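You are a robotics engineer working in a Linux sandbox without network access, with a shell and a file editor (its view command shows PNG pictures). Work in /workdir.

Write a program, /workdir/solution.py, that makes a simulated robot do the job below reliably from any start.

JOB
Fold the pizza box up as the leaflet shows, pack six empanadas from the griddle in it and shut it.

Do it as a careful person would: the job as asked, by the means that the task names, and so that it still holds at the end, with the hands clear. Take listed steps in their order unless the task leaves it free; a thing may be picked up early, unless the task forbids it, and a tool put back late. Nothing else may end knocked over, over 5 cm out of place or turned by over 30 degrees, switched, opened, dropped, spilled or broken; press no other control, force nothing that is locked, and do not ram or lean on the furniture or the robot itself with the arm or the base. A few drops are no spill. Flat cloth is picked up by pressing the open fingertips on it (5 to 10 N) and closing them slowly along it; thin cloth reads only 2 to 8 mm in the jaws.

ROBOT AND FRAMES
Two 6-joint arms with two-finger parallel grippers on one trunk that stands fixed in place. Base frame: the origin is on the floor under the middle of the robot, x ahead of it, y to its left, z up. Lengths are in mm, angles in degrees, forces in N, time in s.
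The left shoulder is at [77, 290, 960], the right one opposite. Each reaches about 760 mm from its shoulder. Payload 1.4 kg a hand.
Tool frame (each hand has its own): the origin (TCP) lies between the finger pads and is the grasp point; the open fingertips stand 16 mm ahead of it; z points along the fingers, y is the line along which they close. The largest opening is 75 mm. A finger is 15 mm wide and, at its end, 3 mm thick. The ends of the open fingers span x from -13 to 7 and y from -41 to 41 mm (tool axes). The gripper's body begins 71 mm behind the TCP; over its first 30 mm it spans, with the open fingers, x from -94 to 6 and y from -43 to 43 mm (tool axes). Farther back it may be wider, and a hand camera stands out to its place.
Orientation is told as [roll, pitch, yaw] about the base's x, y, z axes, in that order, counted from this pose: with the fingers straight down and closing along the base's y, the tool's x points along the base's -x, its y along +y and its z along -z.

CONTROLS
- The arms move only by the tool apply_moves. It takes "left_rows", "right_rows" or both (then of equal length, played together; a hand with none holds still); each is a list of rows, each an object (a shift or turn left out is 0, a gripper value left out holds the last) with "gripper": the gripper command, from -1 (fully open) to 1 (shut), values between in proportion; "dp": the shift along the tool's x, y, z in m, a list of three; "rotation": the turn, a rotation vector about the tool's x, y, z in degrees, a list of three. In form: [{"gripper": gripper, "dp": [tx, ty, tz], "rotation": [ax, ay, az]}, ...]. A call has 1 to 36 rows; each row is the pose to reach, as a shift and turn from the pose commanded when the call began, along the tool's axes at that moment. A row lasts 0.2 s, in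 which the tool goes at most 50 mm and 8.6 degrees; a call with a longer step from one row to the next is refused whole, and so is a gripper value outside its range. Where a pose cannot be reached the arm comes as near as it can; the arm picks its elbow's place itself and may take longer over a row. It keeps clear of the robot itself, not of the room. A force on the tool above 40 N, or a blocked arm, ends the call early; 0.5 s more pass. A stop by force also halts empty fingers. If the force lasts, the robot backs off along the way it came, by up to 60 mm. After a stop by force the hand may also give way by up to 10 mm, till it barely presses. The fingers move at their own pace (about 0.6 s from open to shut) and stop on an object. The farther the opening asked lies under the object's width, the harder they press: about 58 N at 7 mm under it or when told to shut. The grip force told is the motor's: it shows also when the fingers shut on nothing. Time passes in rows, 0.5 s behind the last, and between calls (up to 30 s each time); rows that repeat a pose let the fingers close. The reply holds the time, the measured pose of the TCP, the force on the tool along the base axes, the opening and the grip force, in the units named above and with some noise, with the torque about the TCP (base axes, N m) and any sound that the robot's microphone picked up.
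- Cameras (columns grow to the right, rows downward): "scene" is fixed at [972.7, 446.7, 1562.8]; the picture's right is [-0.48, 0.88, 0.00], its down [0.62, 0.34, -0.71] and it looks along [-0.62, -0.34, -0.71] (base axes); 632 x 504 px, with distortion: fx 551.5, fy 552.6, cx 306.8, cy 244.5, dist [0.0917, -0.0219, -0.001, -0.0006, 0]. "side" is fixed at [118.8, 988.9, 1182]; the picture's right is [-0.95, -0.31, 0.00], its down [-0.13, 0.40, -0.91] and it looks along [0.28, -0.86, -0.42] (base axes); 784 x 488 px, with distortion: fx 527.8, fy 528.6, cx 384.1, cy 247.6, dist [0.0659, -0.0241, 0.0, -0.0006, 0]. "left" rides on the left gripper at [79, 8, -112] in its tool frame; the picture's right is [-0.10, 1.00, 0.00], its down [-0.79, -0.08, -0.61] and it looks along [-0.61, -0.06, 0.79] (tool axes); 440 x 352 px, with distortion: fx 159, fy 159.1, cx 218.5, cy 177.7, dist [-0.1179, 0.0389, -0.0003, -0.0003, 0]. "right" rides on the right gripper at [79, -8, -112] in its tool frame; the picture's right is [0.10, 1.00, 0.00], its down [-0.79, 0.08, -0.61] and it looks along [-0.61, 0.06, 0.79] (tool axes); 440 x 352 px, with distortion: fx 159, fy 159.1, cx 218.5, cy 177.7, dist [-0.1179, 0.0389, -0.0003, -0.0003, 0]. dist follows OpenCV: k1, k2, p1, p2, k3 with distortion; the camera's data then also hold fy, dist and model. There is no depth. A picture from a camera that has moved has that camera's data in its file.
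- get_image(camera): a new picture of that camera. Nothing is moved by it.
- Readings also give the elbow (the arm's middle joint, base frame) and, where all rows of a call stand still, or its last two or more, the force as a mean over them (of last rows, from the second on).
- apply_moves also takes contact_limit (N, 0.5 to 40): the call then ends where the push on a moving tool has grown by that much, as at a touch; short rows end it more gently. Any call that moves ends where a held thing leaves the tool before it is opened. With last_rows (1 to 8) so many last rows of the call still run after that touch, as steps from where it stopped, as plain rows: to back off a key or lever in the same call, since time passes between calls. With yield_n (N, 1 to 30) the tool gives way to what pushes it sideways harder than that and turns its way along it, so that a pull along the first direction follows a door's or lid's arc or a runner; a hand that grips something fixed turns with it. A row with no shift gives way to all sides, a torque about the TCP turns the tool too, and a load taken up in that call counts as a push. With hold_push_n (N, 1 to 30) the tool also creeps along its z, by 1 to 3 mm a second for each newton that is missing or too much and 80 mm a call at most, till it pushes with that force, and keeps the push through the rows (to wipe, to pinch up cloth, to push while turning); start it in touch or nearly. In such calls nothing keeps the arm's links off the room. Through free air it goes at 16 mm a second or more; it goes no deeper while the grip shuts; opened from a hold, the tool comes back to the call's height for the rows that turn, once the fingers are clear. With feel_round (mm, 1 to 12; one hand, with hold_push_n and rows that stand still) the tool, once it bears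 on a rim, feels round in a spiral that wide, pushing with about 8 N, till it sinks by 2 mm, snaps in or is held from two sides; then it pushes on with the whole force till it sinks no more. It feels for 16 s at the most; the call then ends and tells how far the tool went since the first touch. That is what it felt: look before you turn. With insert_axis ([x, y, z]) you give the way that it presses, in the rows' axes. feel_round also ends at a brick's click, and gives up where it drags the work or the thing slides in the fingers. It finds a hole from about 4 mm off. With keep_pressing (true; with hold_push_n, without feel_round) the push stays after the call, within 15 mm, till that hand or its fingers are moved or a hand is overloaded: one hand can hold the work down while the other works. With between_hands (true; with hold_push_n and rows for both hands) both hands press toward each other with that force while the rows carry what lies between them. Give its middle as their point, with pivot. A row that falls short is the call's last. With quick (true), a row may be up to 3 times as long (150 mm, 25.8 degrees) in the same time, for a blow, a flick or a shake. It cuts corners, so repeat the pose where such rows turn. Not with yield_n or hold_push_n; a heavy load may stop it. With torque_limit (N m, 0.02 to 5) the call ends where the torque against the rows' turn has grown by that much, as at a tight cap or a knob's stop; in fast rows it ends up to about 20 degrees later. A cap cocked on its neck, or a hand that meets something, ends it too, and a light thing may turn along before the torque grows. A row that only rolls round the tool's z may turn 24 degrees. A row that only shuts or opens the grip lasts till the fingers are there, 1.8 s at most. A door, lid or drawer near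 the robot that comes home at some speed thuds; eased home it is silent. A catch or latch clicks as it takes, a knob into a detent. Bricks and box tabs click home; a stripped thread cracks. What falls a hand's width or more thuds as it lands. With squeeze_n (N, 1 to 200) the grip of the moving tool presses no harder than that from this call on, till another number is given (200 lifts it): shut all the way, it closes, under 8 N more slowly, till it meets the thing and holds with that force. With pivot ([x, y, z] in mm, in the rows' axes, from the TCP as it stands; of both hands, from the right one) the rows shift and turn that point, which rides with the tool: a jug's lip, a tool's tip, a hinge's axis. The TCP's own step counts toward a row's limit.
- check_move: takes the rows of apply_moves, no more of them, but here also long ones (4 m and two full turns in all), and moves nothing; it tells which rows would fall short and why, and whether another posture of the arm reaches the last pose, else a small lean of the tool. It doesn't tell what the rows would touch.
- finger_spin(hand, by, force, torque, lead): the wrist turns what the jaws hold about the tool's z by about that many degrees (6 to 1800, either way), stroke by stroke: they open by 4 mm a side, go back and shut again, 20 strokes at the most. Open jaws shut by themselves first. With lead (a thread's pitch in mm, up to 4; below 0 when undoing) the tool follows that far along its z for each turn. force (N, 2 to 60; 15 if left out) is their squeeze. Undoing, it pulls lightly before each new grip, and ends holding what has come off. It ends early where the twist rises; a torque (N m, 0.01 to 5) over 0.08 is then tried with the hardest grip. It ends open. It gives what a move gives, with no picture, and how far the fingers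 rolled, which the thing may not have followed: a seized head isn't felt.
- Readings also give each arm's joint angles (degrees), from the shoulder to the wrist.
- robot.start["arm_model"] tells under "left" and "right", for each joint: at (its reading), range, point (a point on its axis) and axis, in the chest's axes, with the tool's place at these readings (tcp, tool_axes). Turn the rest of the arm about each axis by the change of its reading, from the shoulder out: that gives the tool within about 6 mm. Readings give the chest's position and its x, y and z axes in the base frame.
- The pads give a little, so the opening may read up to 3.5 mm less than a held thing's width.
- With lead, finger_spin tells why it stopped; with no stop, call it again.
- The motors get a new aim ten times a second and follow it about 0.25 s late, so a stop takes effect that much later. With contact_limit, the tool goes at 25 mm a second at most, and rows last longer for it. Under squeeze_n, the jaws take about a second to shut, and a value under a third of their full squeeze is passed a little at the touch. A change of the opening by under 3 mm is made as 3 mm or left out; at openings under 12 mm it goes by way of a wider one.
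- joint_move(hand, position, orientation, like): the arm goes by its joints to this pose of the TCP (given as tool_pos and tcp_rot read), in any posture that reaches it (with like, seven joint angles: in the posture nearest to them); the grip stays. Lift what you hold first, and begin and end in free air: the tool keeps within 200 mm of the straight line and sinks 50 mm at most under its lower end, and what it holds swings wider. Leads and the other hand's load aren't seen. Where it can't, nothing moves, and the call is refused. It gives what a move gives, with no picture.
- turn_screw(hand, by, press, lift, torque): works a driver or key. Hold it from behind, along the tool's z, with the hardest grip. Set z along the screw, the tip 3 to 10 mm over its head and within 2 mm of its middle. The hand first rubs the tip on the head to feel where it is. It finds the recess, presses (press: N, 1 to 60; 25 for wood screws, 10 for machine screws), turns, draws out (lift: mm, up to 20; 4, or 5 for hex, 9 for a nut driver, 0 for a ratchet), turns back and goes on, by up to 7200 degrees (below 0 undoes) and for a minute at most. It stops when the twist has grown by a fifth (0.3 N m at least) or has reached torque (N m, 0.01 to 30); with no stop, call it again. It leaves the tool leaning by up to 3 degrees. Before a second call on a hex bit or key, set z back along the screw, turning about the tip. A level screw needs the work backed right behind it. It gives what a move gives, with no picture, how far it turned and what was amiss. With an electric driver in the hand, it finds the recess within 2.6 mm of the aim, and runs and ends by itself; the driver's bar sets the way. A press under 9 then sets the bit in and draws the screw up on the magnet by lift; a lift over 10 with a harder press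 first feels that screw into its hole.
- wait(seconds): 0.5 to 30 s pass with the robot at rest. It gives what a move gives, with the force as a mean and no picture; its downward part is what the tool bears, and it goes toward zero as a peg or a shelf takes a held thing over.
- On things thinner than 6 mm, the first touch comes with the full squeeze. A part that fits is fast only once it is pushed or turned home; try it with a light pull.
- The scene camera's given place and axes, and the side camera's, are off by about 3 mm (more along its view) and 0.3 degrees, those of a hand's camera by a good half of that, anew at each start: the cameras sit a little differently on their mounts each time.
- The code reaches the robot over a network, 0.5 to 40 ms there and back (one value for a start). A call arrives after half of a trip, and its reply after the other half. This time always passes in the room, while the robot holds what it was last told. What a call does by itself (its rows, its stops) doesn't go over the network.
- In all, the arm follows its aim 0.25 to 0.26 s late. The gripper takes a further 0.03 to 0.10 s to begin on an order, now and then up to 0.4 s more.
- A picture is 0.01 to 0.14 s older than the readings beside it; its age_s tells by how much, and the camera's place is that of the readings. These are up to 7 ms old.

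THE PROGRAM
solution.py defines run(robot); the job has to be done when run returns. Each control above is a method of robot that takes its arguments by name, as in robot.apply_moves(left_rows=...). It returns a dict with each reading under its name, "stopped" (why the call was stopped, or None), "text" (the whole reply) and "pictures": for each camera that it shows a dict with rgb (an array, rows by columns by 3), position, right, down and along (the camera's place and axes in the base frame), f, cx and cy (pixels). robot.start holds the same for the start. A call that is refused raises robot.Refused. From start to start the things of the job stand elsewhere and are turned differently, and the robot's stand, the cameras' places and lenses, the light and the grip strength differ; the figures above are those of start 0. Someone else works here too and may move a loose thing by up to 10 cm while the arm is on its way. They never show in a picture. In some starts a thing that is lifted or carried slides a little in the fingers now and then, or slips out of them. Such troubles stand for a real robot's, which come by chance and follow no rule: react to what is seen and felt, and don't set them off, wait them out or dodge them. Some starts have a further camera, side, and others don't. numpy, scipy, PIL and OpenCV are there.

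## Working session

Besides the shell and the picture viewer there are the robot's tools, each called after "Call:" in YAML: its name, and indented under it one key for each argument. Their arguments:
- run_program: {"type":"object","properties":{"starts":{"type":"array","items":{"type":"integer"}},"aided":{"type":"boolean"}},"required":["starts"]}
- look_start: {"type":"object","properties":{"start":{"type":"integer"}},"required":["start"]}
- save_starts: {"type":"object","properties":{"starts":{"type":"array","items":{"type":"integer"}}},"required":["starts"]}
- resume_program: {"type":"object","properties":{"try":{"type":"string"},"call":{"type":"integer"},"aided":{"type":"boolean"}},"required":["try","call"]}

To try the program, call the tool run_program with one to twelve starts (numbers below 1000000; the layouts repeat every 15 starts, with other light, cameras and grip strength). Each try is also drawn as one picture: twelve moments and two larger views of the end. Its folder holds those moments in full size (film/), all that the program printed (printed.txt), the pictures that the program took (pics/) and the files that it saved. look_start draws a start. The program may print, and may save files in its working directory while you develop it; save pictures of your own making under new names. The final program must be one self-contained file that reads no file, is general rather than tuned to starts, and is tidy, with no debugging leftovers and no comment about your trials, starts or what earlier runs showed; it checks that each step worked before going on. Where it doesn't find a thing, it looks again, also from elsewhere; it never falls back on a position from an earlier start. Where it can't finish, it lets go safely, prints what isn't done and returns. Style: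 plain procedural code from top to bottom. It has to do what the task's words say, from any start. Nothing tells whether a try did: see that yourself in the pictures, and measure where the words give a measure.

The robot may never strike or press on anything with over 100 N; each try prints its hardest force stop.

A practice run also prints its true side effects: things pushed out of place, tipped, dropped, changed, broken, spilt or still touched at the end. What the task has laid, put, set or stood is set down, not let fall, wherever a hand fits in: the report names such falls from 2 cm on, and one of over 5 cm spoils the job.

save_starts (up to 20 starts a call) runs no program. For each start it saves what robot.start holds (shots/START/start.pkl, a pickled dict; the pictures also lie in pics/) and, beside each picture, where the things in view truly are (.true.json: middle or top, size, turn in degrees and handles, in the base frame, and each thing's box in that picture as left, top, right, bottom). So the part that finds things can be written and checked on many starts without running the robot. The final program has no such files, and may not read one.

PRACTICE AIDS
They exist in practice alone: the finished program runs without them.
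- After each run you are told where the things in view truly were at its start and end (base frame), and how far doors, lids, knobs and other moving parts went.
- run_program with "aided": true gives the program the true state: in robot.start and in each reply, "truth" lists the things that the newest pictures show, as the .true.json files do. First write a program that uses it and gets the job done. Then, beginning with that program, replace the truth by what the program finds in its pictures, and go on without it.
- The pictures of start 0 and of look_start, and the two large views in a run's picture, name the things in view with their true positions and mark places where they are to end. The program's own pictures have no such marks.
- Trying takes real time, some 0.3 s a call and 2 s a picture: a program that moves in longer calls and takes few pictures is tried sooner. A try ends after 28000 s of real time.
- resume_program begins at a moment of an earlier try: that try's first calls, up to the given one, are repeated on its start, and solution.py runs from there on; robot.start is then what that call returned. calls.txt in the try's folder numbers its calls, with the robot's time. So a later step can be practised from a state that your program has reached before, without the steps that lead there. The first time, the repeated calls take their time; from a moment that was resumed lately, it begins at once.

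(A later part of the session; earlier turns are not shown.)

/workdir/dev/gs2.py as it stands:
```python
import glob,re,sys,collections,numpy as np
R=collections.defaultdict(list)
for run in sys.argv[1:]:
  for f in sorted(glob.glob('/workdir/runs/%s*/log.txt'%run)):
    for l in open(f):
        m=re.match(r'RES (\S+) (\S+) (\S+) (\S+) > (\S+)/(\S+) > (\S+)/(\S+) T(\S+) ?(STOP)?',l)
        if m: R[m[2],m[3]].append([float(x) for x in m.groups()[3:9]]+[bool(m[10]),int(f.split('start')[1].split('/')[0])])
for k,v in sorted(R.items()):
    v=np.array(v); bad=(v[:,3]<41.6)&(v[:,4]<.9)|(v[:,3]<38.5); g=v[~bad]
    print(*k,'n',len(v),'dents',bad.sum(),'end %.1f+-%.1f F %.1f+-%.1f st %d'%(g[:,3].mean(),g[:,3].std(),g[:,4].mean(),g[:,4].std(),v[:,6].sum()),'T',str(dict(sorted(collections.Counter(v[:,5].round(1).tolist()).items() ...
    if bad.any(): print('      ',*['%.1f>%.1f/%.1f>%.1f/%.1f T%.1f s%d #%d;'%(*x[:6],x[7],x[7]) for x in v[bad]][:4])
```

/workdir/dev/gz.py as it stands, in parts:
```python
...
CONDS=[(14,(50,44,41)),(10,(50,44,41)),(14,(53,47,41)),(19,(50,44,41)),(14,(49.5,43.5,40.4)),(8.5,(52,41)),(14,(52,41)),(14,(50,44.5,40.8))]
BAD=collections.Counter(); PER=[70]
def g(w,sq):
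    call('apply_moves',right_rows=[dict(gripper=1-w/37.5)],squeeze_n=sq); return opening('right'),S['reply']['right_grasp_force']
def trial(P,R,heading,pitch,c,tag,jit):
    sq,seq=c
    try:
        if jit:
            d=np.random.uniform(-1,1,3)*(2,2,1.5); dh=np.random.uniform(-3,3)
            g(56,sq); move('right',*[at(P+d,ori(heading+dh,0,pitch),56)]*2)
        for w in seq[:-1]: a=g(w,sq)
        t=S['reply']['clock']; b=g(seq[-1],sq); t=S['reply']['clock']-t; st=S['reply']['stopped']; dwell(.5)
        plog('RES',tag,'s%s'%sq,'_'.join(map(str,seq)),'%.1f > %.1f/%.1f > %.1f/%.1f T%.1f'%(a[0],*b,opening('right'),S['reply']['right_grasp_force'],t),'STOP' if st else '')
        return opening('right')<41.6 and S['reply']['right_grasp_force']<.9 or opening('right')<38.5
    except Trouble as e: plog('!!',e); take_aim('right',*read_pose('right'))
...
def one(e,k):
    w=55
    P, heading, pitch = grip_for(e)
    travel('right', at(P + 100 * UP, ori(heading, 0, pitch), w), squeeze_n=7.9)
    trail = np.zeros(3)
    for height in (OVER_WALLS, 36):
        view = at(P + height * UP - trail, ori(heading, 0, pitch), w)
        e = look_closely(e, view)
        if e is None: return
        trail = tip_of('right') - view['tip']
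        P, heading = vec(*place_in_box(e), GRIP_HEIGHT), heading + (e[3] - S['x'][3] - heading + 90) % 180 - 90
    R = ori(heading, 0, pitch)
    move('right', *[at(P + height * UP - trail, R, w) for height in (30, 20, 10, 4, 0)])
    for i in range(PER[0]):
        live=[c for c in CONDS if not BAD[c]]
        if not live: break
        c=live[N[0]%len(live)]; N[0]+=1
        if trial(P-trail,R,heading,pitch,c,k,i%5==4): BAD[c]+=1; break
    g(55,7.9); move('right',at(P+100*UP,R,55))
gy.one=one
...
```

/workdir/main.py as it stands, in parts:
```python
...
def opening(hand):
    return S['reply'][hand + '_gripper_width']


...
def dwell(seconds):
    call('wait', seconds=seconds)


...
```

```bash
cd /workdir; cat > dev/gs3.py <<'EOF'
import glob,re,sys,collections,numpy as np
R=collections.defaultdict(list)
for f in sorted(glob.glob('/workdir/runs/%s*/log.txt'%sys.argv[1])):
    for l in open(f):
        m=re.match(r'RES (\S+) (\S+) (\S+) (\S+) > (\S+)/(\S+) > (\S+)/(\S+) T(\S+) ?(STOP)?',l)
        if m and m[3] in sys.argv[2:]: R[m[2],m[3],m[9],bool(m[10])].append([float(x) for x in m.groups()[3:8]])
for k,v in sorted(R.items()):
    v=np.array(v)
    if len(v)>3: print(*k,len(v),*['%.1f+-%.1f'%(a,b) for a,b in zip(v.mean(0),v.std(0))])
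EOF
python3 dev/gs3.py 126 46.5_43.4_41.4 46.1_43_41 45.7_42.6_40.6; grep -B4 "STOP" runs/126_start8/log.txt | sed -n 1,5p | cut -c1-260
```

```text
s200 45.7_42.6_40.6 0.7 False 13 42.7+-0.1 40.3+-0.1 3.5+-0.5 40.3+-0.1 3.7+-0.6
s200 45.7_42.6_40.6 0.8 False 13 42.5+-0.3 39.8+-0.6 5.1+-2.1 39.8+-0.6 5.1+-2.3
s200 45.7_42.6_40.6 0.8 True 10 42.8+-0.2 40.4+-0.1 3.5+-0.4 40.4+-0.1 3.5+-0.3
s200 45.7_42.6_40.6 0.9 False 43 42.6+-0.2 40.1+-0.5 4.3+-1.3 40.1+-0.5 4.3+-1.3
s200 45.7_42.6_40.6 0.9 True 46 42.9+-0.2 40.4+-0.2 3.5+-0.5 40.4+-0.2 3.4+-0.5
s200 45.7_42.6_40.6 1.0 False 17 42.5+-0.2 40.1+-0.4 4.4+-1.4 40.1+-0.4 4.2+-1.4
s200 45.7_42.6_40.6 1.0 True 26 43.1+-0.1 40.7+-0.1 3.1+-0.4 40.7+-0.1 3.1+-0.6
s200 46.1_43_41 0.7 False 41 43.1+-0.1 40.6+-0.3 3.1+-0.8 40.6+-0.1 3.2+-1.1
s200 46.1_43_41 0.8 False 16 43.0+-0.2 40.6+-0.1 3.1+-0.5 40.6+-0.1 3.2+-0.5
s200 46.1_43_41 0.9 False 12 42.8+-0.1 40.3+-0.3 4.0+-1.2 40.3+-0.3 4.1+-1.1
s200 46.1_43_41 1.2 False 59 43.1+-0.1 40.6+-0.1 3.0+-0.3 40.6+-0.1 3.0+-0.3
s200 46.1_43_41 1.3 False 26 43.1+-0.1 40.7+-0.2 2.9+-0.6 40.7+-0.2 2.9+-0.7
s200 46.5_43.4_41.4 0.7 False 77 43.4+-0.3 42.3+-1.0 1.0+-1.1 42.3+-1.0 1.1+-1.1
s200 46.5_43.4_41.4 0.8 False 45 43.4+-0.3 42.3+-1.0 0.9+-1.1 42.3+-1.0 1.0+-1.1
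s200 46.5_43.4_41.4 0.9 False 4 43.0+-0.0 40.4+-0.4 4.3+-1.5 40.9+-0.4 3.9+-0.5
s200 46.5_43.4_41.4 1.2 False 70 43.7+-0.2 41.1+-0.2 2.3+-0.4 41.1+-0.2 2.2+-0.4
s200 46.5_43.4_41.4 1.3 False 36 43.6+-0.2 41.1+-0.2 2.4+-0.5 41.1+-0.2 2.3+-0.3
95 : r[-83,-283,8][-72,-239,8] F[1,1,-1] w46/0 
96 : r[-83,-282,8][-72,-240,8] F[1,1,-1] w43/0 
97 : r[-83,-280,8][-72,-242,8] F[1,1,-1] w40/4  stopped in row 1 (right hand): the held thing left the tool; the commanded pose is now the measured one
98 : 
RES 0 s200 45.7_42.6_40.6 42.6 > 40.3/3.6 > 40.3/3.5 T0.9 STOP
```

```bash
cd /workdir; python3 - <<'EOF'
s=open('/workdir/dev/gz.py').read()
s=s.replace("        t=S['reply']['clock']; b=g(seq[-1],sq)","        if sq>100: dwell(.5); a=opening('right'),0\n        t=S['reply']['clock']; b=g(seq[-1],sq)")
s=s.replace("        if trial(P-trail,R,heading,pitch,c,k,i%5==4): BAD[c]+=1; break","        if trial(P-trail,R,heading,pitch,c,k,i%5==4): BAD[c]+=1; break\n")
s=s.replace("if not BAD[c]]","if BAD[c]<2]")
open('/workdir/dev/gz.py','w').write(s)
EOF
cat > solution.py <<'EOF'
import sys; sys.path.insert(0,'/workdir/dev')
from gz import *
CONDS[:]=[(200,(46.6,43.4,40.2)),(200,(46.2,43,39.8)),(200,(46.5,43.3,41.1)),(8.5,(52.4,41.4))]
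PER[0]=90
EOF
```

```text
(no output)
```

Call:
run_program:
  starts: [11,5,8,2]

```text
start 11: the program ran to its end; ended at 1456 s after 1388 calls; force stops 0; side effects: wj empanada3 broken; wj empanada6 broken; picture: runs/127_start11/film.png
truly, at the start (base frame, mm): pizza box middle [351.0, 110.0, 741.0], turned 27.0 degrees; empanada middle [409.0, -199.0, 757.0], turned 169.0 degrees; pizza box inside top [351.0, 112.0, 743.0], turned 27.0 degrees; empanada middle [507.0, -228.0, 757.0], turned 158.0 degrees; empanada middle [288.0, -244.0, 757.0], turned 168.0 degrees; empanada middle [386.0, -273.0, 757.0], turned 160.0 degrees; empanada middle [310.0, -169.0, 757.0], turned 161.0 degrees; empanada middle [485.0, -303.0, 757.0], turned 167.0 degrees; griddle middle [398.0, -234.0, 745.0], turned 73.0 degrees; pizza box left side middle [238.0, 52.0, 741.0], turned to 0.0 degrees (shut 90.0, open 0.0); pizza box left front ear middle [297.0, -62.0, 741.0], turned to -0.0 degrees (shut 90.0, open 0.0); pizza box left back ear middle [180.0, 164.0, 741.0], turned to 0.0 degrees (shut 90.0, open 0.0); pizza box front wall middle [410.0, -3.0, 741.0], turned to -0.0 degrees (shut 90.0, open 0.0); pizza box inner wall middle [436.0, -54.0, 741.0], turned to 0.0 degrees (shut 90.0, open 0.0); pizza box wall top middle [423.0, -29.0, 741.0], turned to -0.0 degrees (shut 90.0, open 0.0); pizza box back wall middle [293.0, 223.0, 741.0], turned to -0.0 degrees (shut 90.0, open 0.0)
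truly, at the end (base frame, mm): pizza box middle [351.0, 110.0, 741.0], turned 27.0 degrees; empanada middle [410.0, -200.0, 757.0], turned 168.0 degrees; pizza box inside top [351.0, 112.0, 743.0], turned 27.0 degrees; empanada middle [509.0, -229.0, 757.0], turned 160.0 degrees; empanada middle [288.0, -245.0, 757.0], turned 168.0 degrees; empanada middle [386.0, -278.0, 757.0], turned 160.0 degrees; empanada middle [310.0, -173.0, 757.0], turned 160.0 degrees; empanada middle [486.0, -304.0, 757.0], turned 167.0 degrees; griddle middle [398.0, -236.0, 745.0], turned 73.0 degrees; pizza box inner wall middle [436.0, -54.0, 741.0], turned to 0.0 degrees (shut 90.0, open 0.0); pizza box wall top middle [423.0, -29.0, 741.0], turned to -0.0 degrees (shut 90.0, open 0.0); pizza box lid flap middle [183.0, 436.0, 741.0], turned to 0.0 degrees (shut 90.0, open 0.0); pizza box right lid wing middle [340.0, 388.0, 741.0], turned to 0.0 degrees (shut 90.0, open 0.0); pizza box lid middle [237.0, 332.0, 741.0], turned to -0.0 degrees (shut 90.0, open 0.0); pizza box front wall middle [410.0, -3.0, 741.0], turned to -0.0 degrees (shut 90.0, open 0.0); pizza box left front ear middle [297.0, -62.0, 741.0], turned to -0.0 degrees (shut 90.0, open 0.0)
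truly, parts that move: pizza box left side turns from 90 (shut) to 0 (open) degrees: 0 at the start, 0 to 0 on the way, 0 at the end; pizza box left front ear turns from 90 (shut) to 0 (open) degrees: -0 at the start, -0 to -0 on the way, -0 at the end; pizza box left back ear turns from 90 (shut) to 0 (open) degrees: 0 at the start, 0 to 0 on the way, 0 at the end; pizza box front wall turns from 90 (shut) to 0 (open) degrees: -0 at the start, -0 to -0 on the way, -0 at the end; pizza box inner wall turns from 90 (shut) to 0 (open) degrees: 0 at the start, 0 to 0 on the way, 0 at the end; pizza box wall top turns from 90 (shut) to 0 (open) degrees: -0 at the start, -0 to -0 on the way, -0 at the end; pizza box back wall turns from 90 (shut) to 0 (open) degrees: -0 at the start, -0 to -0 on the way, -0 at the end; pizza box right side turns from 90 (shut) to 0 (open) degrees: 0 at the start, 0 to 0 on the way, 0 at the end

start 5: the program ran to its end; ended at 1738 s after 1700 calls; force stops 0; side effects: wj empanada2 broken; wj empanada5 broken; picture: runs/127_start5/film.png
truly, at the start (base frame, mm): pizza box middle [398.0, 165.0, 741.0], turned -4.0 degrees; empanada middle [352.0, -120.0, 757.0], turned 154.0 degrees; pizza box inside top [398.0, 167.0, 743.0], turned -4.0 degrees; empanada middle [507.0, -276.0, 757.0], turned 160.0 degrees; empanada middle [446.0, -163.0, 757.0], turned 162.0 degrees; empanada middle [539.0, -205.0, 757.0], turned 151.0 degrees; empanada middle [413.0, -234.0, 757.0], turned 153.0 degrees; empanada middle [320.0, -191.0, 757.0], turned 161.0 degrees; pizza box left front ear middle [261.0, 48.0, 741.0], turned to -0.0 degrees (shut 90.0, open 0.0); pizza box front wall middle [388.0, 38.0, 741.0],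 turned to -0.0 degrees (shut 90.0, open 0.0); pizza box left side middle [271.0, 175.0, 741.0], turned to 0.0 degrees (shut 90.0, open 0.0); pizza box wall top middle [385.0, 9.0, 741.0], turned to -0.0 degrees (shut 90.0, open 0.0); pizza box inner wall middle [383.0, -19.0, 741.0], turned to -0.0 degrees (shut 90.0, open 0.0); griddle middle [430.0, -197.0, 745.0], turned 66.0 degrees; pizza box right front ear middle [514.0, 28.0, 741.0], turned to -0.0 degrees (shut 90.0, open 0.0); pizza box left back ear middle [281.0, 301.0, 741.0], turned to 0.0 degrees (shut 90.0, open 0.0)
truly, at the end (base frame, mm): pizza box middle [398.0, 165.0, 741.0], turned -4.0 degrees; empanada middle [352.0, -121.0, 757.0], turned 154.0 degrees; pizza box inside top [398.0, 167.0, 743.0], turned -4.0 degrees; empanada middle [509.0, -274.0, 757.0], turned 160.0 degrees; empanada middle [446.0, -160.0, 757.0], turned 161.0 degrees; empanada middle [539.0, -207.0, 757.0], turned 151.0 degrees; empanada middle [412.0, -239.0, 757.0], turned 153.0 degrees; empanada middle [319.0, -195.0, 757.0], turned 161.0 degrees; griddle middle [430.0, -198.0, 745.0], turned 65.0 degrees; pizza box left lid wing middle [300.0, 426.0, 741.0], turned to 0.0 degrees (shut 90.0, open 0.0); pizza box right front ear middle [514.0, 28.0, 741.0], turned to -0.0 degrees (shut 90.0, open 0.0); pizza box inner wall middle [383.0, -19.0, 741.0], turned to -0.0 degrees (shut 90.0, open 0.0); pizza box left back ear middle [281.0, 301.0, 741.0], turned to 0.0 degrees (shut 90.0, open 0.0); pizza box lid middle [417.0, 413.0, 741.0], turned to 0.0 degrees (shut 90.0, open 0.0); pizza box wall top middle [385.0, 9.0, 741.0], turned to -0.0 degrees (shut 90.0, open 0.0); pizza box lid flap middle [426.0, 531.0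, 741.0], turned to 0.0 degrees (shut 90.0, open 0.0)
truly, parts that move: pizza box left front ear turns from 90 (shut) to 0 (open) degrees: -0 at the start, -0 to -0 on the way, -0 at the end; pizza box front wall turns from 90 (shut) to 0 (open) degrees: -0 at the start, -0 to -0 on the way, -0 at the end; pizza box left side turns from 90 (shut) to 0 (open) degrees: 0 at the start, 0 to 0 on the way, 0 at the end; pizza box wall top turns from 90 (shut) to 0 (open) degrees: -0 at the start, -0 to -0 on the way, -0 at the end; pizza box inner wall turns from 90 (shut) to 0 (open) degrees: -0 at the start, -0 to -0 on the way, -0 at the end; pizza box right front ear turns from 90 (shut) to 0 (open) degrees: -0 at the start, -0 to -0 on the way, -0 at the end; pizza box left back ear turns from 90 (shut) to 0 (open) degrees: 0 at the start, 0 to 0 on the way, 0 at the end; pizza box right side turns from 90 (shut) to 0 (open) degrees: 0 at the start, 0 to 0 on the way, 0 at the end

start 8: the program ran to its end; ended at 1667 s after 1640 calls; force stops 0; side effects: wj empanada2 broken; wj empanada3 broken; wj empanada4 broken; wj empanada5 broken; picture: runs/127_start8/film.png
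truly, at the start (base frame, mm): pizza box middle [334.0, 128.0, 741.0], turned 19.0 degrees; empanada middle [449.0, -220.0, 757.0], turned 8.0 degrees; pizza box inside top [334.0, 129.0, 743.0], turned 19.0 degrees; empanada middle [550.0, -139.0, 757.0], turned 7.0 degrees; empanada middle [552.0, -217.0, 757.0], turned 0.0 degrees; empanada middle [344.0, -145.0, 757.0], turned 6.0 degrees; empanada middle [447.0, -142.0, 757.0], turned -1.0 degrees; empanada middle [346.0, -223.0, 757.0], turned -3.0 degrees; pizza box front wall middle [375.0, 7.0, 741.0], turned to -0.0 degrees (shut 90.0, open 0.0); pizza box left side middle [214.0, 87.0, 741.0], turned to 0.0 degrees (shut 90.0, open 0.0); pizza box wall top middle [384.0, -20.0, 741.0], turned to -0.0 degrees (shut 90.0, open 0.0); pizza box left front ear middle [255.0, -34.0, 741.0], turned to -0.0 degrees (shut 90.0, open 0.0); pizza box inner wall middle [393.0, -47.0, 741.0], turned to 0.0 degrees (shut 90.0, open 0.0); pizza box right side middle [455.0, 168.0, 741.0], turned to 0.0 degrees (shut 90.0, open 0.0); pizza box right front ear middle [495.0, 48.0, 741.0], turned to -0.0 degrees (shut 90.0, open 0.0); pizza box back wall middle [293.0, 248.0, 741.0], turned to -0.0 degrees (shut 90.0, open 0.0)
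truly, at the end (base frame, mm): pizza box middle [334.0, 128.0, 741.0], turned 19.0 degrees; empanada middle [451.0, -222.0, 757.0], turned 6.0 degrees; pizza box inside top [334.0, 129.0, 743.0], turned 19.0 degrees; empanada middle [552.0, -138.0, 757.0], turned 6.0 degrees; empanada middle [556.0, -212.0, 757.0], turned -2.0 degrees; empanada middle [347.0, -150.0, 757.0], turned 6.0 degrees; empanada middle [449.0, -144.0, 757.0], turned -2.0 degrees; empanada middle [348.0, -225.0, 757.0], turned -4.0 degrees; griddle middle [450.0, -185.0, 745.0], turned -89.0 degrees; pizza box lid flap middle [217.0, 475.0, 741.0], turned to 0.0 degrees (shut 90.0, open 0.0); pizza box lid middle [254.0, 364.0, 741.0], turned to -0.0 degrees (shut 90.0, open 0.0); pizza box right lid wing middle [364.0, 405.0, 741.0], turned to 0.0 degrees (shut 90.0, open 0.0); pizza box inner wall middle [393.0, -47.0, 741.0], turned to 0.0 degrees (shut 90.0, open 0.0); pizza box left lid wing middle [142.0, 330.0, 741.0], turned to 0.0 degrees (shut 90.0, open 0.0); pizza box wall top middle [384.0, -20.0, 741.0], turned to -0.0 degrees (shut 90.0, open 0.0); pizza box right front ear middle [495.0, 48.0, 741.0], turned to -0.0 degrees (shut 90.0, open 0.0)
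truly, parts that move: pizza box front wall turns from 90 (shut) to 0 (open) degrees: -0 at the start, -0 to -0 on the way, -0 at the end; pizza box left side turns from 90 (shut) to 0 (open) degrees: 0 at the start, 0 to 0 on the way, 0 at the end; pizza box wall top turns from 90 (shut) to 0 (open) degrees: -0 at the start, -0 to -0 on the way, -0 at the end; pizza box left front ear turns from 90 (shut) to 0 (open) degrees: -0 at the start, -0 to -0 on the way, -0 at the end; pizza box inner wall turns from 90 (shut) to 0 (open) degrees: 0 at the start, 0 to 0 on the way, 0 at the end; pizza box right side turns from 90 (shut) to 0 (open) degrees: 0 at the start, 0 to 0 on the way, 0 at the end; pizza box right front ear turns from 90 (shut) to 0 (open) degrees: -0 at the start, -0 to -0 on the way, -0 at the end; pizza box back wall turns from 90 (shut) to 0 (open) degrees: -0 at the start, -0 to -0 on the way, -0 at the end

start 2: the program ran to its end; ended at 1818 s after 1811 calls; force stops 0; side effects: wj empanada1 broken; wj empanada2 broken; wj empanada3 broken; picture: runs/127_start2/film.png
truly, at the start (base frame, mm): pizza box middle [396.0, 88.0, 741.0], turned 26.0 degrees; empanada middle [447.0, -205.0, 757.0], turned 10.0 degrees; pizza box inside top [395.0, 90.0, 743.0], turned 26.0 degrees; empanada middle [454.0, -283.0, 757.0], turned 3.0 degrees; empanada middle [242.0, -224.0, 757.0], turned 9.0 degrees; empanada middle [345.0, -214.0, 757.0], turned 2.0 degrees; empanada middle [351.0, -292.0, 757.0], turned 11.0 degrees; empanada middle [249.0, -301.0, 757.0], turned 0.0 degrees; pizza box left side middle [282.0, 31.0, 741.0], turned to 0.0 degrees (shut 90.0, open 0.0); griddle middle [348.0, -255.0, 745.0], turned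 -85.0 degrees; pizza box left front ear middle [339.0, -83.0, 741.0], turned to -0.0 degrees (shut 90.0, open 0.0); pizza box left back ear middle [226.0, 145.0, 741.0], turned to 0.0 degrees (shut 90.0, open 0.0); pizza box front wall middle [453.0, -26.0, 741.0], turned to -0.0 degrees (shut 90.0, open 0.0); pizza box wall top middle [465.0, -52.0, 741.0], turned to -0.0 degrees (shut 90.0, open 0.0); pizza box back wall middle [339.0, 202.0, 741.0], turned to -0.0 degrees (shut 90.0, open 0.0); pizza box inner wall middle [478.0, -77.0, 741.0], turned to 0.0 degrees (shut 90.0, open 0.0)
truly, at the end (base frame, mm): pizza box middle [396.0, 88.0, 741.0], turned 26.0 degrees; empanada middle [448.0, -210.0, 757.0], turned 13.0 degrees; pizza box inside top [395.0, 90.0, 743.0], turned 26.0 degrees; empanada middle [454.0, -280.0, 757.0], turned 3.0 degrees; empanada middle [242.0, -223.0, 757.0], turned 9.0 degrees; empanada middle [345.0, -212.0, 757.0], turned 2.0 degrees; empanada middle [351.0, -291.0, 757.0], turned 10.0 degrees; empanada middle [249.0, -301.0, 757.0], turned 0.0 degrees; griddle middle [349.0, -255.0, 745.0], turned -85.0 degrees; pizza box lid flap middle [232.0, 417.0, 741.0], turned to 0.0 degrees (shut 90.0, open 0.0); pizza box inner wall middle [478.0, -77.0, 741.0], turned to 0.0 degrees (shut 90.0, open 0.0); pizza box left front ear middle [339.0, -83.0, 741.0], turned to -0.0 degrees (shut 90.0, open 0.0); pizza box wall top middle [465.0, -52.0, 741.0], turned to -0.0 degrees (shut 90.0, open 0.0); pizza box lid middle [285.0, 311.0, 741.0], turned to 0.0 degrees (shut 90.0, open 0.0); pizza box right lid wing middle [388.0, 367.0, 741.0], turned to 0.0 degrees (shut 90.0, open 0.0); pizza box front wall middle [453.0, -26.0, 741.0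], turned to -0.0 degrees (shut 90.0, open 0.0)
truly, parts that move: pizza box left side turns from 90 (shut) to 0 (open) degrees: 0 at the start, 0 to 0 on the way, 0 at the end; pizza box left front ear turns from 90 (shut) to 0 (open) degrees: -0 at the start, -0 to -0 on the way, -0 at the end; pizza box left back ear turns from 90 (shut) to 0 (open) degrees: 0 at the start, 0 to 0 on the way, 0 at the end; pizza box front wall turns from 90 (shut) to 0 (open) degrees: -0 at the start, -0 to -0 on the way, -0 at the end; pizza box wall top turns from 90 (shut) to 0 (open) degrees: -0 at the start, -0 to -0 on the way, -0 at the end; pizza box back wall turns from 90 (shut) to 0 (open) degrees: -0 at the start, -0 to -0 on the way, -0 at the end; pizza box inner wall turns from 90 (shut) to 0 (open) degrees: 0 at the start, 0 to 0 on the way, 0 at the end; pizza box right side turns from 90 (shut) to 0 (open) degrees: 0 at the start, 0 to 0 on the way, 0 at the end
```

```bash
cd /workdir; python3 dev/gs2.py 127 | sed 's/ #[0-9]*;/;/g' | cut -c1-230
```

```text
s200 46.2_43_39.8 n 120 dents 8 end 39.7+-0.4 F 5.7+-1.4 st 57 T {0.7:13,0.8:13,0.9:29,1.0:23,1.1:9,1.2:14,1.3:13,1.4:3,1.5:1,1.6:2}
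       43.2>40.0/0.1>40.0/0.0 T1.6 s11; 43.0>38.0/8.6>38.0/8.8 T1.2 s11; 42.8>38.8/4.8>40.0/0.0 T0.9 s2; 42.8>40.0/0.0>40.0/0.1 T1.5 s2;
s200 46.5_43.3_41.1 n 416 dents 1 end 40.8+-0.3 F 2.9+-0.6 st 71 T {0.7:94,0.8:47,0.9:55,1.0:40,1.1:5,1.2:118,1.3:57}
       43.4>40.3/0.1>40.3/0.1 T0.7 s8;
s200 46.6_43.4_40.2 n 340 dents 4 end 40.1+-0.5 F 4.9+-1.6 st 219 T {0.7:34,0.8:26,0.9:91,1.0:86,1.1:7,1.2:57,1.3:29,1.4:8,1.5:2}
       43.4>38.6/9.9>38.4/8.6 T1.0 s11; 43.6>39.6/0.0>39.6/0.0 T0.8 s11; 43.5>40.6/0.0>40.6/0.2 T1.2 s5; 43.7>40.6/0.0>40.6/0.0 T0.7 s8;
s8.5 52.4_41.4 n 417 dents 1 end 41.0+-1.0 F 2.9+-1.5 st 5 T {1.1:174,1.2:43,1.3:59,1.4:16,1.5:85,1.6:36,1.7:2,1.8:2}
       51.5>36.0/22.1>41.2/0.2 T1.2 s2;
```

```bash
cd /workdir; cat > dev/gs4.py <<'EOF'
import glob,re,sys,collections,numpy as np
for runs,key in ((('116','125'),('41','52_41')),(('127',),('52.4_41.4',)),(('127',),('46.5_43.3_41.1',))):
  R=[]
  for run in runs:
   for f in sorted(glob.glob('/workdir/runs/%s*/log.txt'%run)):
    for l in open(f):
        m=re.match(r'RES (\S+) (\S+) (\S+) (\S+) > (\S+)/(\S+) > (\S+)/(\S+) T(\S+) ?(STOP)?',l)
        if m and m[3] in key: R.append([float(x) for x in m.groups()[3:9]]+[bool(m[10])])
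  v=np.array(R); print(key,len(v)); 
  for lo in np.arange(v[:,0].min()//.3*.3,v[:,0].max()+.01,.3):
    g=v[(v[:,0]>=lo-1e-6)&(v[:,0]<lo+.3-1e-6)]
    if len(g): print('  %.1f n%d'%(lo,len(g)),'end %.1f+-%.1f'%(g[:,3].mean(),g[:,3].std()),'open',(g[:,3]>42).sum(),'deep',(g[:,3]<39.7).sum(),'hi',(g[:,2]>7).sum(),'st',int(g[:,6].sum()),'T%.2f'%g[:,5].mean())
EOF
python3 dev/gs4.py
```

```text
('41', '52_41') 860
  50.4 n1 end 41.2+-0.0 open 0 deep 0 hi 0 st 1 T1.40
  50.7 n1 end 41.2+-0.0 open 0 deep 0 hi 0 st 0 T1.10
  51.3 n107 end 40.2+-0.5 open 3 deep 0 hi 0 st 1 T1.18
  51.6 n211 end 40.4+-0.4 open 3 deep 0 hi 0 st 1 T1.19
  51.9 n258 end 40.5+-0.3 open 1 deep 0 hi 5 st 2 T1.31
  52.2 n257 end 40.6+-0.3 open 0 deep 0 hi 3 st 13 T1.37
  52.5 n24 end 40.6+-0.4 open 0 deep 0 hi 1 st 2 T1.40
  52.8 n1 end 41.2+-0.0 open 0 deep 0 hi 0 st 0 T1.10
('52.4_41.4',) 417
  50.7 n1 end 41.2+-0.0 open 0 deep 0 hi 0 st 0 T1.10
  51.0 n1 end 41.4+-0.0 open 0 deep 0 hi 0 st 0 T1.10
  51.3 n9 end 40.6+-0.5 open 0 deep 0 hi 2 st 0 T1.30
  51.6 n25 end 40.7+-1.0 open 4 deep 0 hi 1 st 0 T1.16
  51.9 n115 end 40.9+-1.2 open 25 deep 0 hi 0 st 0 T1.15
  52.2 n34 end 40.6+-0.6 open 1 deep 0 hi 0 st 0 T1.27
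  52.5 n122 end 40.9+-0.7 open 12 deep 0 hi 0 st 1 T1.38
  52.8 n105 end 41.3+-0.9 open 22 deep 0 hi 0 st 3 T1.34
  53.1 n3 end 43.1+-0.1 open 3 deep 0 hi 0 st 0 T1.33
  53.4 n1 end 39.8+-0.0 open 0 deep 0 hi 0 st 0 T1.10
  54.0 n1 end 41.4+-0.0 open 0 deep 0 hi 0 st 1 T1.60
('46.5_43.3_41.1',) 416
  42.6 n33 end 40.8+-0.6 open 3 deep 0 hi 0 st 0 T0.90
  42.9 n110 end 40.6+-0.1 open 0 deep 0 hi 0 st 0 T0.96
  43.2 n136 end 40.8+-0.1 open 0 deep 0 hi 0 st 4 T1.04
  43.5 n133 end 41.1+-0.1 open 0 deep 0 hi 0 st 63 T1.01
  43.8 n4 end 41.2+-0.1 open 0 deep 0 hi 0 st 4 T0.97
```

```bash
cd /workdir; cat > dev/gs5.py <<'EOF'
import glob,re,sys,collections,numpy as np
for run,key in (('126','46.5_43.4_41.4'),('126','46.1_43_41'),('127','46.5_43.3_41.1'),('127','46.6_43.4_40.2'),('127','52.4_41.4')):
   for f in sorted(glob.glob('/workdir/runs/%s*/log.txt'%run)):
    C=collections.Counter()
    for l in open(f):
        m=re.match(r'RES (\S+) (\S+) (\S+) (\S+) > (\S+)/(\S+) > (\S+)/(\S+) T(\S+) ?(STOP)?',l)
        if m and m[3]==key: C[m[4]+'>'+m[7]]+=1
    print(key,f.split('/')[3][4:],' '.join('%s:%d'%kv for kv in C.most_common(7)))
EOF
python3 dev/gs5.py
```

```text
46.5_43.4_41.4 start11 43.2>43.2:52 43.2>40.8:16 43.8>41.2:9 43.0>43.0:5 43.2>40.6:2 43.0>40.6:1 43.0>41.6:1
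46.5_43.4_41.4 start5 43.7>41.1:17 43.8>41.3:12 43.0>43.0:7 43.7>41.3:7 43.5>41.1:6 43.4>40.8:4 43.4>41.0:4
46.5_43.4_41.4 start8 43.7>41.2:60 44.0>41.2:16 43.1>40.6:4 43.1>43.1:3 43.7>40.9:1
46.1_43_41 start11 43.2>40.8:3 43.0>40.6:2 42.8>40.4:1 42.8>39.4:1 43.2>40.2:1
46.1_43_41 start5 43.0>40.6:32 43.2>40.6:10 43.4>40.8:5 42.9>40.5:5 43.2>40.8:3 43.4>41.0:3 42.7>40.3:2
46.1_43_41 start8 43.1>40.6:77 42.8>40.3:2 42.6>40.3:2 43.4>40.9:2 43.1>40.9:1
46.5_43.3_41.1 start11 43.2>40.8:51 43.6>41.2:14 43.4>40.8:7 42.8>40.4:6 43.6>41.0:5 42.8>40.6:4 43.0>40.6:3
46.5_43.3_41.1 start2 43.7>41.2:32 43.1>40.6:22 43.4>40.9:18 42.8>40.6:14 43.1>40.9:12 43.7>40.9:9 43.4>41.2:5
46.5_43.3_41.1 start5 43.0>40.6:24 43.5>41.0:20 42.9>40.5:16 43.4>41.0:7 43.5>41.1:7 43.4>40.6:7 43.4>40.8:6
46.5_43.3_41.1 start8 43.1>40.6:27 43.4>40.9:24 43.7>40.9:23 43.7>41.2:13 42.8>40.6:6 43.4>40.3:1 43.4>40.6:1
46.6_43.4_40.2 start11 43.2>40.8:7 43.2>40.0:3 43.6>40.0:2 43.6>39.6:2 43.8>40.4:2 43.4>38.4:1 43.0>40.6:1
46.6_43.4_40.2 start2 43.4>39.7:19 43.1>40.9:17 43.4>40.0:15 43.1>40.6:13 43.7>40.0:9 43.7>40.6:8 43.7>39.7:7
46.6_43.4_40.2 start5 43.4>39.7:10 43.4>39.5:8 43.0>39.8:8 43.8>40.3:7 43.2>39.8:7 43.4>39.8:6 43.4>40.0:6
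46.6_43.4_40.2 start8 43.1>40.6:35 43.4>39.8:11 43.1>40.0:10 43.4>39.5:10 44.0>40.6:5 43.1>39.8:5 43.4>40.0:4
52.4_41.4 start11 52.8>41.2:23 52.8>40.4:20 52.0>40.2:12 52.4>41.0:4 52.8>40.6:3 52.8>40.8:3 52.2>40.2:2
52.4_41.4 start2 52.7>40.6:25 52.1>40.3:24 52.7>41.2:13 52.1>43.1:9 52.1>40.0:7 52.1>40.9:6 53.0>41.2:5
52.4_41.4 start5 52.6>40.3:16 52.5>40.3:10 52.0>40.2:8 53.0>42.9:5 52.2>40.2:5 52.2>40.3:5 52.5>41.0:5
52.4_41.4 start8 52.1>40.0:14 52.6>40.3:11 52.1>43.1:10 52.9>41.2:7 52.4>40.3:7 52.1>40.3:7 52.6>41.2:6
```

```bash
cd /workdir; python3 - <<'EOF'
s=open('/workdir/dev/gz.py').read()
s=s.replace("def g(w,sq):\n","def g(w,sq):\n    if w<0: w+=opening('right')\n")
s=s.replace("        if sq>100: dwell(.5); a=opening('right'),0\n","")
open('/workdir/dev/gz.py','w').write(s)
EOF
cat > solution.py <<'EOF'
import sys; sys.path.insert(0,'/workdir/dev')
from gz import *
CONDS[:]=[(200,(46.1,-2.2,-2.2)),(200,(46.6,-2.2,-2.2)),(200,(45.6,-2.2,-2.2))]
PER[0]=95
EOF
```

```text
(no output)
```

Call:
run_program:
  starts: [11,5,8,2]

```text
start 11: the program ran to its end; ended at 2666 s after 2608 calls; force stops 0; side effects: none; picture: runs/128_start11/film.png
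truly, at the start (base frame, mm): pizza box middle [351.0, 110.0, 741.0], turned 27.0 degrees; empanada middle [409.0, -199.0, 757.0], turned 169.0 degrees; pizza box inside top [351.0, 112.0, 743.0], turned 27.0 degrees; empanada middle [507.0, -228.0, 757.0], turned 158.0 degrees; empanada middle [288.0, -244.0, 757.0], turned 168.0 degrees; empanada middle [386.0, -273.0, 757.0], turned 160.0 degrees; empanada middle [310.0, -169.0, 757.0], turned 161.0 degrees; empanada middle [485.0, -303.0, 757.0], turned 167.0 degrees; griddle middle [398.0, -234.0, 745.0], turned 73.0 degrees; pizza box left side middle [238.0, 52.0, 741.0], turned to 0.0 degrees (shut 90.0, open 0.0); pizza box left front ear middle [297.0, -62.0, 741.0], turned to -0.0 degrees (shut 90.0, open 0.0); pizza box left back ear middle [180.0, 164.0, 741.0], turned to 0.0 degrees (shut 90.0, open 0.0); pizza box front wall middle [410.0, -3.0, 741.0], turned to -0.0 degrees (shut 90.0, open 0.0); pizza box inner wall middle [436.0, -54.0, 741.0], turned to 0.0 degrees (shut 90.0, open 0.0); pizza box wall top middle [423.0, -29.0, 741.0], turned to -0.0 degrees (shut 90.0, open 0.0); pizza box back wall middle [293.0, 223.0, 741.0], turned to -0.0 degrees (shut 90.0, open 0.0)
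truly, at the end (base frame, mm): pizza box middle [351.0, 110.0, 741.0], turned 27.0 degrees; empanada middle [408.0, -200.0, 757.0], turned 169.0 degrees; pizza box inside top [351.0, 112.0, 743.0], turned 27.0 degrees; empanada middle [509.0, -226.0, 757.0], turned 159.0 degrees; empanada middle [289.0, -247.0, 757.0], turned 170.0 degrees; empanada middle [385.0, -275.0, 757.0], turned 162.0 degrees; empanada middle [309.0, -175.0, 757.0], turned 162.0 degrees; empanada middle [486.0, -304.0, 757.0], turned 166.0 degrees; griddle middle [398.0, -235.0, 745.0], turned 73.0 degrees; pizza box inner wall middle [436.0, -54.0, 741.0], turned to 0.0 degrees (shut 90.0, open 0.0); pizza box wall top middle [423.0, -29.0, 741.0], turned to -0.0 degrees (shut 90.0, open 0.0); pizza box lid flap middle [183.0, 436.0, 741.0], turned to 0.0 degrees (shut 90.0, open 0.0); pizza box right lid wing middle [340.0, 388.0, 741.0], turned to 0.0 degrees (shut 90.0, open 0.0); pizza box lid middle [237.0, 332.0, 741.0], turned to -0.0 degrees (shut 90.0, open 0.0); pizza box front wall middle [410.0, -3.0, 741.0], turned to -0.0 degrees (shut 90.0, open 0.0); pizza box left front ear middle [297.0, -62.0, 741.0], turned to -0.0 degrees (shut 90.0, open 0.0)
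truly, parts that move: pizza box left side turns from 90 (shut) to 0 (open) degrees: 0 at the start, 0 to 0 on the way, 0 at the end; pizza box left front ear turns from 90 (shut) to 0 (open) degrees: -0 at the start, -0 to -0 on the way, -0 at the end; pizza box left back ear turns from 90 (shut) to 0 (open) degrees: 0 at the start, 0 to 0 on the way, 0 at the end; pizza box front wall turns from 90 (shut) to 0 (open) degrees: -0 at the start, -0 to -0 on the way, -0 at the end; pizza box inner wall turns from 90 (shut) to 0 (open) degrees: 0 at the start, 0 to 0 on the way, 0 at the end; pizza box wall top turns from 90 (shut) to 0 (open) degrees: -0 at the start, -0 to -0 on the way, -0 at the end; pizza box back wall turns from 90 (shut) to 0 (open) degrees: -0 at the start, -0 to -0 on the way, -0 at the end; pizza box right side turns from 90 (shut) to 0 (open) degrees: 0 at the start, 0 to 0 on the way, 0 at the end

start 5: the program ran to its end; ended at 1992 s after 1994 calls; force stops 0; side effects: wj empanada3 broken; wj empanada5 broken; wj empanada6 broken; picture: runs/128_start5/film.png
truly, at the start (base frame, mm): pizza box middle [398.0, 165.0, 741.0], turned -4.0 degrees; empanada middle [352.0, -120.0, 757.0], turned 154.0 degrees; pizza box inside top [398.0, 167.0, 743.0], turned -4.0 degrees; empanada middle [507.0, -276.0, 757.0], turned 160.0 degrees; empanada middle [446.0, -163.0, 757.0], turned 162.0 degrees; empanada middle [539.0, -205.0, 757.0], turned 151.0 degrees; empanada middle [413.0, -234.0, 757.0], turned 153.0 degrees; empanada middle [320.0, -191.0, 757.0], turned 161.0 degrees; pizza box left front ear middle [261.0, 48.0, 741.0], turned to -0.0 degrees (shut 90.0, open 0.0); pizza box front wall middle [388.0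, 38.0, 741.0], turned to -0.0 degrees (shut 90.0, open 0.0); pizza box left side middle [271.0, 175.0, 741.0], turned to 0.0 degrees (shut 90.0, open 0.0); pizza box wall top middle [385.0, 9.0, 741.0], turned to -0.0 degrees (shut 90.0, open 0.0); pizza box inner wall middle [383.0, -19.0, 741.0], turned to -0.0 degrees (shut 90.0, open 0.0); griddle middle [430.0, -197.0, 745.0], turned 66.0 degrees; pizza box right front ear middle [514.0, 28.0, 741.0], turned to -0.0 degrees (shut 90.0, open 0.0); pizza box left back ear middle [281.0, 301.0, 741.0], turned to 0.0 degrees (shut 90.0, open 0.0)
truly, at the end (base frame, mm): pizza box middle [398.0, 165.0, 741.0], turned -4.0 degrees; empanada middle [356.0, -119.0, 757.0], turned 152.0 degrees; pizza box inside top [398.0, 167.0, 743.0], turned -4.0 degrees; empanada middle [508.0, -275.0, 757.0], turned 159.0 degrees; empanada middle [446.0, -164.0, 757.0], turned 161.0 degrees; empanada middle [541.0, -209.0, 757.0], turned 152.0 degrees; empanada middle [415.0, -230.0, 757.0], turned 151.0 degrees; empanada middle [321.0, -194.0, 757.0], turned 159.0 degrees; griddle middle [432.0, -197.0, 745.0], turned 65.0 degrees; pizza box left lid wing middle [300.0, 426.0, 741.0], turned to 0.0 degrees (shut 90.0, open 0.0); pizza box right front ear middle [514.0, 28.0, 741.0], turned to -0.0 degrees (shut 90.0, open 0.0); pizza box inner wall middle [383.0, -19.0, 741.0], turned to -0.0 degrees (shut 90.0, open 0.0); pizza box left back ear middle [281.0, 301.0, 741.0], turned to 0.0 degrees (shut 90.0, open 0.0); pizza box lid middle [417.0, 413.0, 741.0], turned to 0.0 degrees (shut 90.0, open 0.0); pizza box wall top middle [385.0, 9.0, 741.0], turned to -0.0 degrees (shut 90.0, open 0.0); pizza box lid flap middle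 [426.0, 531.0, 741.0], turned to 0.0 degrees (shut 90.0, open 0.0)
truly, parts that move: pizza box left front ear turns from 90 (shut) to 0 (open) degrees: -0 at the start, -0 to -0 on the way, -0 at the end; pizza box front wall turns from 90 (shut) to 0 (open) degrees: -0 at the start, -0 to -0 on the way, -0 at the end; pizza box left side turns from 90 (shut) to 0 (open) degrees: 0 at the start, 0 to 0 on the way, 0 at the end; pizza box wall top turns from 90 (shut) to 0 (open) degrees: -0 at the start, -0 to -0 on the way, -0 at the end; pizza box inner wall turns from 90 (shut) to 0 (open) degrees: -0 at the start, -0 to -0 on the way, -0 at the end; pizza box right front ear turns from 90 (shut) to 0 (open) degrees: -0 at the start, -0 to -0 on the way, -0 at the end; pizza box left back ear turns from 90 (shut) to 0 (open) degrees: 0 at the start, 0 to 0 on the way, 0 at the end; pizza box right side turns from 90 (shut) to 0 (open) degrees: 0 at the start, 0 to 0 on the way, 0 at the end

start 8: the program ran to its end; ended at 2183 s after 2186 calls; force stops 0; side effects: wj empanada2 broken; wj empanada3 broken; picture: runs/128_start8/film.png
truly, at the start (base frame, mm): pizza box middle [334.0, 128.0, 741.0], turned 19.0 degrees; empanada middle [449.0, -220.0, 757.0], turned 8.0 degrees; pizza box inside top [334.0, 129.0, 743.0], turned 19.0 degrees; empanada middle [550.0, -139.0, 757.0], turned 7.0 degrees; empanada middle [552.0, -217.0, 757.0], turned 0.0 degrees; empanada middle [344.0, -145.0, 757.0], turned 6.0 degrees; empanada middle [447.0, -142.0, 757.0], turned -1.0 degrees; empanada middle [346.0, -223.0, 757.0], turned -3.0 degrees; pizza box front wall middle [375.0, 7.0, 741.0], turned to -0.0 degrees (shut 90.0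, open 0.0); pizza box left side middle [214.0, 87.0, 741.0], turned to 0.0 degrees (shut 90.0, open 0.0); pizza box wall top middle [384.0, -20.0, 741.0], turned to -0.0 degrees (shut 90.0, open 0.0); pizza box left front ear middle [255.0, -34.0, 741.0], turned to -0.0 degrees (shut 90.0, open 0.0); pizza box inner wall middle [393.0, -47.0, 741.0], turned to 0.0 degrees (shut 90.0, open 0.0); pizza box right side middle [455.0, 168.0, 741.0], turned to 0.0 degrees (shut 90.0, open 0.0); pizza box right front ear middle [495.0, 48.0, 741.0], turned to -0.0 degrees (shut 90.0, open 0.0); pizza box back wall middle [293.0, 248.0, 741.0], turned to -0.0 degrees (shut 90.0, open 0.0)
truly, at the end (base frame, mm): pizza box middle [334.0, 128.0, 741.0], turned 19.0 degrees; empanada middle [452.0, -227.0, 757.0], turned 6.0 degrees; pizza box inside top [334.0, 129.0, 743.0], turned 19.0 degrees; empanada middle [555.0, -146.0, 757.0], turned 5.0 degrees; empanada middle [557.0, -218.0, 757.0], turned -3.0 degrees; empanada middle [353.0, -151.0, 757.0], turned 7.0 degrees; empanada middle [452.0, -149.0, 757.0], turned -2.0 degrees; empanada middle [351.0, -225.0, 757.0], turned -5.0 degrees; griddle middle [454.0, -193.0, 745.0], turned -91.0 degrees; pizza box lid flap middle [217.0, 475.0, 741.0], turned to 0.0 degrees (shut 90.0, open 0.0); pizza box lid middle [254.0, 364.0, 741.0], turned to -0.0 degrees (shut 90.0, open 0.0); pizza box right lid wing middle [364.0, 405.0, 741.0], turned to 0.0 degrees (shut 90.0, open 0.0); pizza box inner wall middle [393.0, -47.0, 741.0], turned to 0.0 degrees (shut 90.0, open 0.0); pizza box wall top middle [384.0, -20.0, 741.0], turned to -0.0 degrees (shut 90.0, open 0.0); pizza box left lid wing middle [142.0, 330.0, 741.0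], turned to 0.0 degrees (shut 90.0, open 0.0); pizza box right front ear middle [495.0, 48.0, 741.0], turned to -0.0 degrees (shut 90.0, open 0.0)
truly, parts that move: pizza box front wall turns from 90 (shut) to 0 (open) degrees: -0 at the start, -0 to -0 on the way, -0 at the end; pizza box left side turns from 90 (shut) to 0 (open) degrees: 0 at the start, 0 to 0 on the way, 0 at the end; pizza box wall top turns from 90 (shut) to 0 (open) degrees: -0 at the start, -0 to -0 on the way, -0 at the end; pizza box left front ear turns from 90 (shut) to 0 (open) degrees: -0 at the start, -0 to -0 on the way, -0 at the end; pizza box inner wall turns from 90 (shut) to 0 (open) degrees: 0 at the start, 0 to 0 on the way, 0 at the end; pizza box right side turns from 90 (shut) to 0 (open) degrees: 0 at the start, 0 to 0 on the way, 0 at the end; pizza box right front ear turns from 90 (shut) to 0 (open) degrees: -0 at the start, -0 to -0 on the way, -0 at the end; pizza box back wall turns from 90 (shut) to 0 (open) degrees: -0 at the start, -0 to -0 on the way, -0 at the end

start 2: the program ran to its end; ended at 2537 s after 2604 calls; force stops 0; side effects: none; picture: runs/128_start2/film.png
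truly, at the start (base frame, mm): pizza box middle [396.0, 88.0, 741.0], turned 26.0 degrees; empanada middle [447.0, -205.0, 757.0], turned 10.0 degrees; pizza box inside top [395.0, 90.0, 743.0], turned 26.0 degrees; empanada middle [454.0, -283.0, 757.0], turned 3.0 degrees; empanada middle [242.0, -224.0, 757.0], turned 9.0 degrees; empanada middle [345.0, -214.0, 757.0], turned 2.0 degrees; empanada middle [351.0, -292.0, 757.0], turned 11.0 degrees; empanada middle [249.0, -301.0, 757.0], turned 0.0 degrees; pizza box left side middle [282.0, 31.0, 741.0], turned to 0.0 degrees (shut 90.0, open 0.0); griddle middle [348.0, -255.0, 745.0], turned -85.0 degrees; pizza box left front ear middle [339.0, -83.0, 741.0], turned to -0.0 degrees (shut 90.0, open 0.0); pizza box left back ear middle [226.0, 145.0, 741.0], turned to 0.0 degrees (shut 90.0, open 0.0); pizza box front wall middle [453.0, -26.0, 741.0], turned to -0.0 degrees (shut 90.0, open 0.0); pizza box wall top middle [465.0, -52.0, 741.0], turned to -0.0 degrees (shut 90.0, open 0.0); pizza box back wall middle [339.0, 202.0, 741.0], turned to -0.0 degrees (shut 90.0, open 0.0); pizza box inner wall middle [478.0, -77.0, 741.0], turned to 0.0 degrees (shut 90.0, open 0.0)
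truly, at the end (base frame, mm): pizza box middle [396.0, 88.0, 741.0], turned 26.0 degrees; empanada middle [447.0, -202.0, 757.0], turned 11.0 degrees; pizza box inside top [395.0, 90.0, 743.0], turned 26.0 degrees; empanada middle [454.0, -284.0, 757.0], turned 1.0 degrees; empanada middle [243.0, -222.0, 757.0], turned 11.0 degrees; empanada middle [345.0, -219.0, 757.0], turned 2.0 degrees; empanada middle [351.0, -287.0, 757.0], turned 10.0 degrees; empanada middle [251.0, -295.0, 757.0], turned 2.0 degrees; griddle middle [350.0, -254.0, 745.0], turned -85.0 degrees; pizza box inner wall middle [478.0, -77.0, 741.0], turned to 0.0 degrees (shut 90.0, open 0.0); pizza box lid flap middle [232.0, 417.0, 741.0], turned to 0.0 degrees (shut 90.0, open 0.0); pizza box left front ear middle [339.0, -83.0, 741.0], turned to -0.0 degrees (shut 90.0, open 0.0); pizza box wall top middle [465.0, -52.0, 741.0], turned to -0.0 degrees (shut 90.0, open 0.0); pizza box lid middle [285.0, 311.0, 741.0], turned to 0.0 degrees (shut 90.0, open 0.0); pizza box right lid wing middle [388.0, 367.0, 741.0], turned to 0.0 degrees (shut 90.0, open 0.0); pizza box front wall middle [453.0, -26.0, 741.0], turned to -0.0 degrees (shut 90.0, open 0.0)
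truly, parts that move: pizza box left side turns from 90 (shut) to 0 (open) degrees: 0 at the start, 0 to 0 on the way, 0 at the end; pizza box left front ear turns from 90 (shut) to 0 (open) degrees: -0 at the start, -0 to -0 on the way, -0 at the end; pizza box left back ear turns from 90 (shut) to 0 (open) degrees: 0 at the start, 0 to 0 on the way, 0 at the end; pizza box front wall turns from 90 (shut) to 0 (open) degrees: -0 at the start, -0 to -0 on the way, -0 at the end; pizza box wall top turns from 90 (shut) to 0 (open) degrees: -0 at the start, -0 to -0 on the way, -0 at the end; pizza box back wall turns from 90 (shut) to 0 (open) degrees: -0 at the start, -0 to -0 on the way, -0 at the end; pizza box inner wall turns from 90 (shut) to 0 (open) degrees: 0 at the start, 0 to 0 on the way, 0 at the end; pizza box right side turns from 90 (shut) to 0 (open) degrees: 0 at the start, 0 to 0 on the way, 0 at the end
```

```bash
cd /workdir; python3 dev/gs2.py 128 | sed 's/ #[0-9]*;/;/g' | cut -c1-230
```

```text
s200 45.6_-2.2_-2.2 n 492 dents 4 end 40.2+-0.3 F 4.6+-0.8 st 326 T {0.7:32,0.8:93,0.9:211,1.0:107,1.1:7,1.2:25,1.3:12,1.4:3,1.6:2}
       42.2>39.8/0.1>39.8/0.1 T1.4 s5; 42.6>40.2/0.0>40.2/0.0 T1.6 s5; 42.3>40.3/0.0>40.3/0.1 T1.4 s8; 42.3>40.6/0.0>40.6/0.1 T1.4 s8;
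s200 46.1_-2.2_-2.2 n 776 dents 1 end 40.7+-0.2 F 3.2+-0.6 st 74 T {0.7:185,0.8:69,0.9:96,1.0:22,1.2:238,1.3:163,1.4:3}
       42.7>40.2/0.0>40.2/0.1 T1.4 s5;
s200 46.6_-2.2_-2.2 n 777 dents 0 end 41.1+-0.2 F 2.4+-0.4 st 10 T {0.7:178,0.8:71,0.9:4,1.0:3,1.2:336,1.3:184,1.4:1}
```

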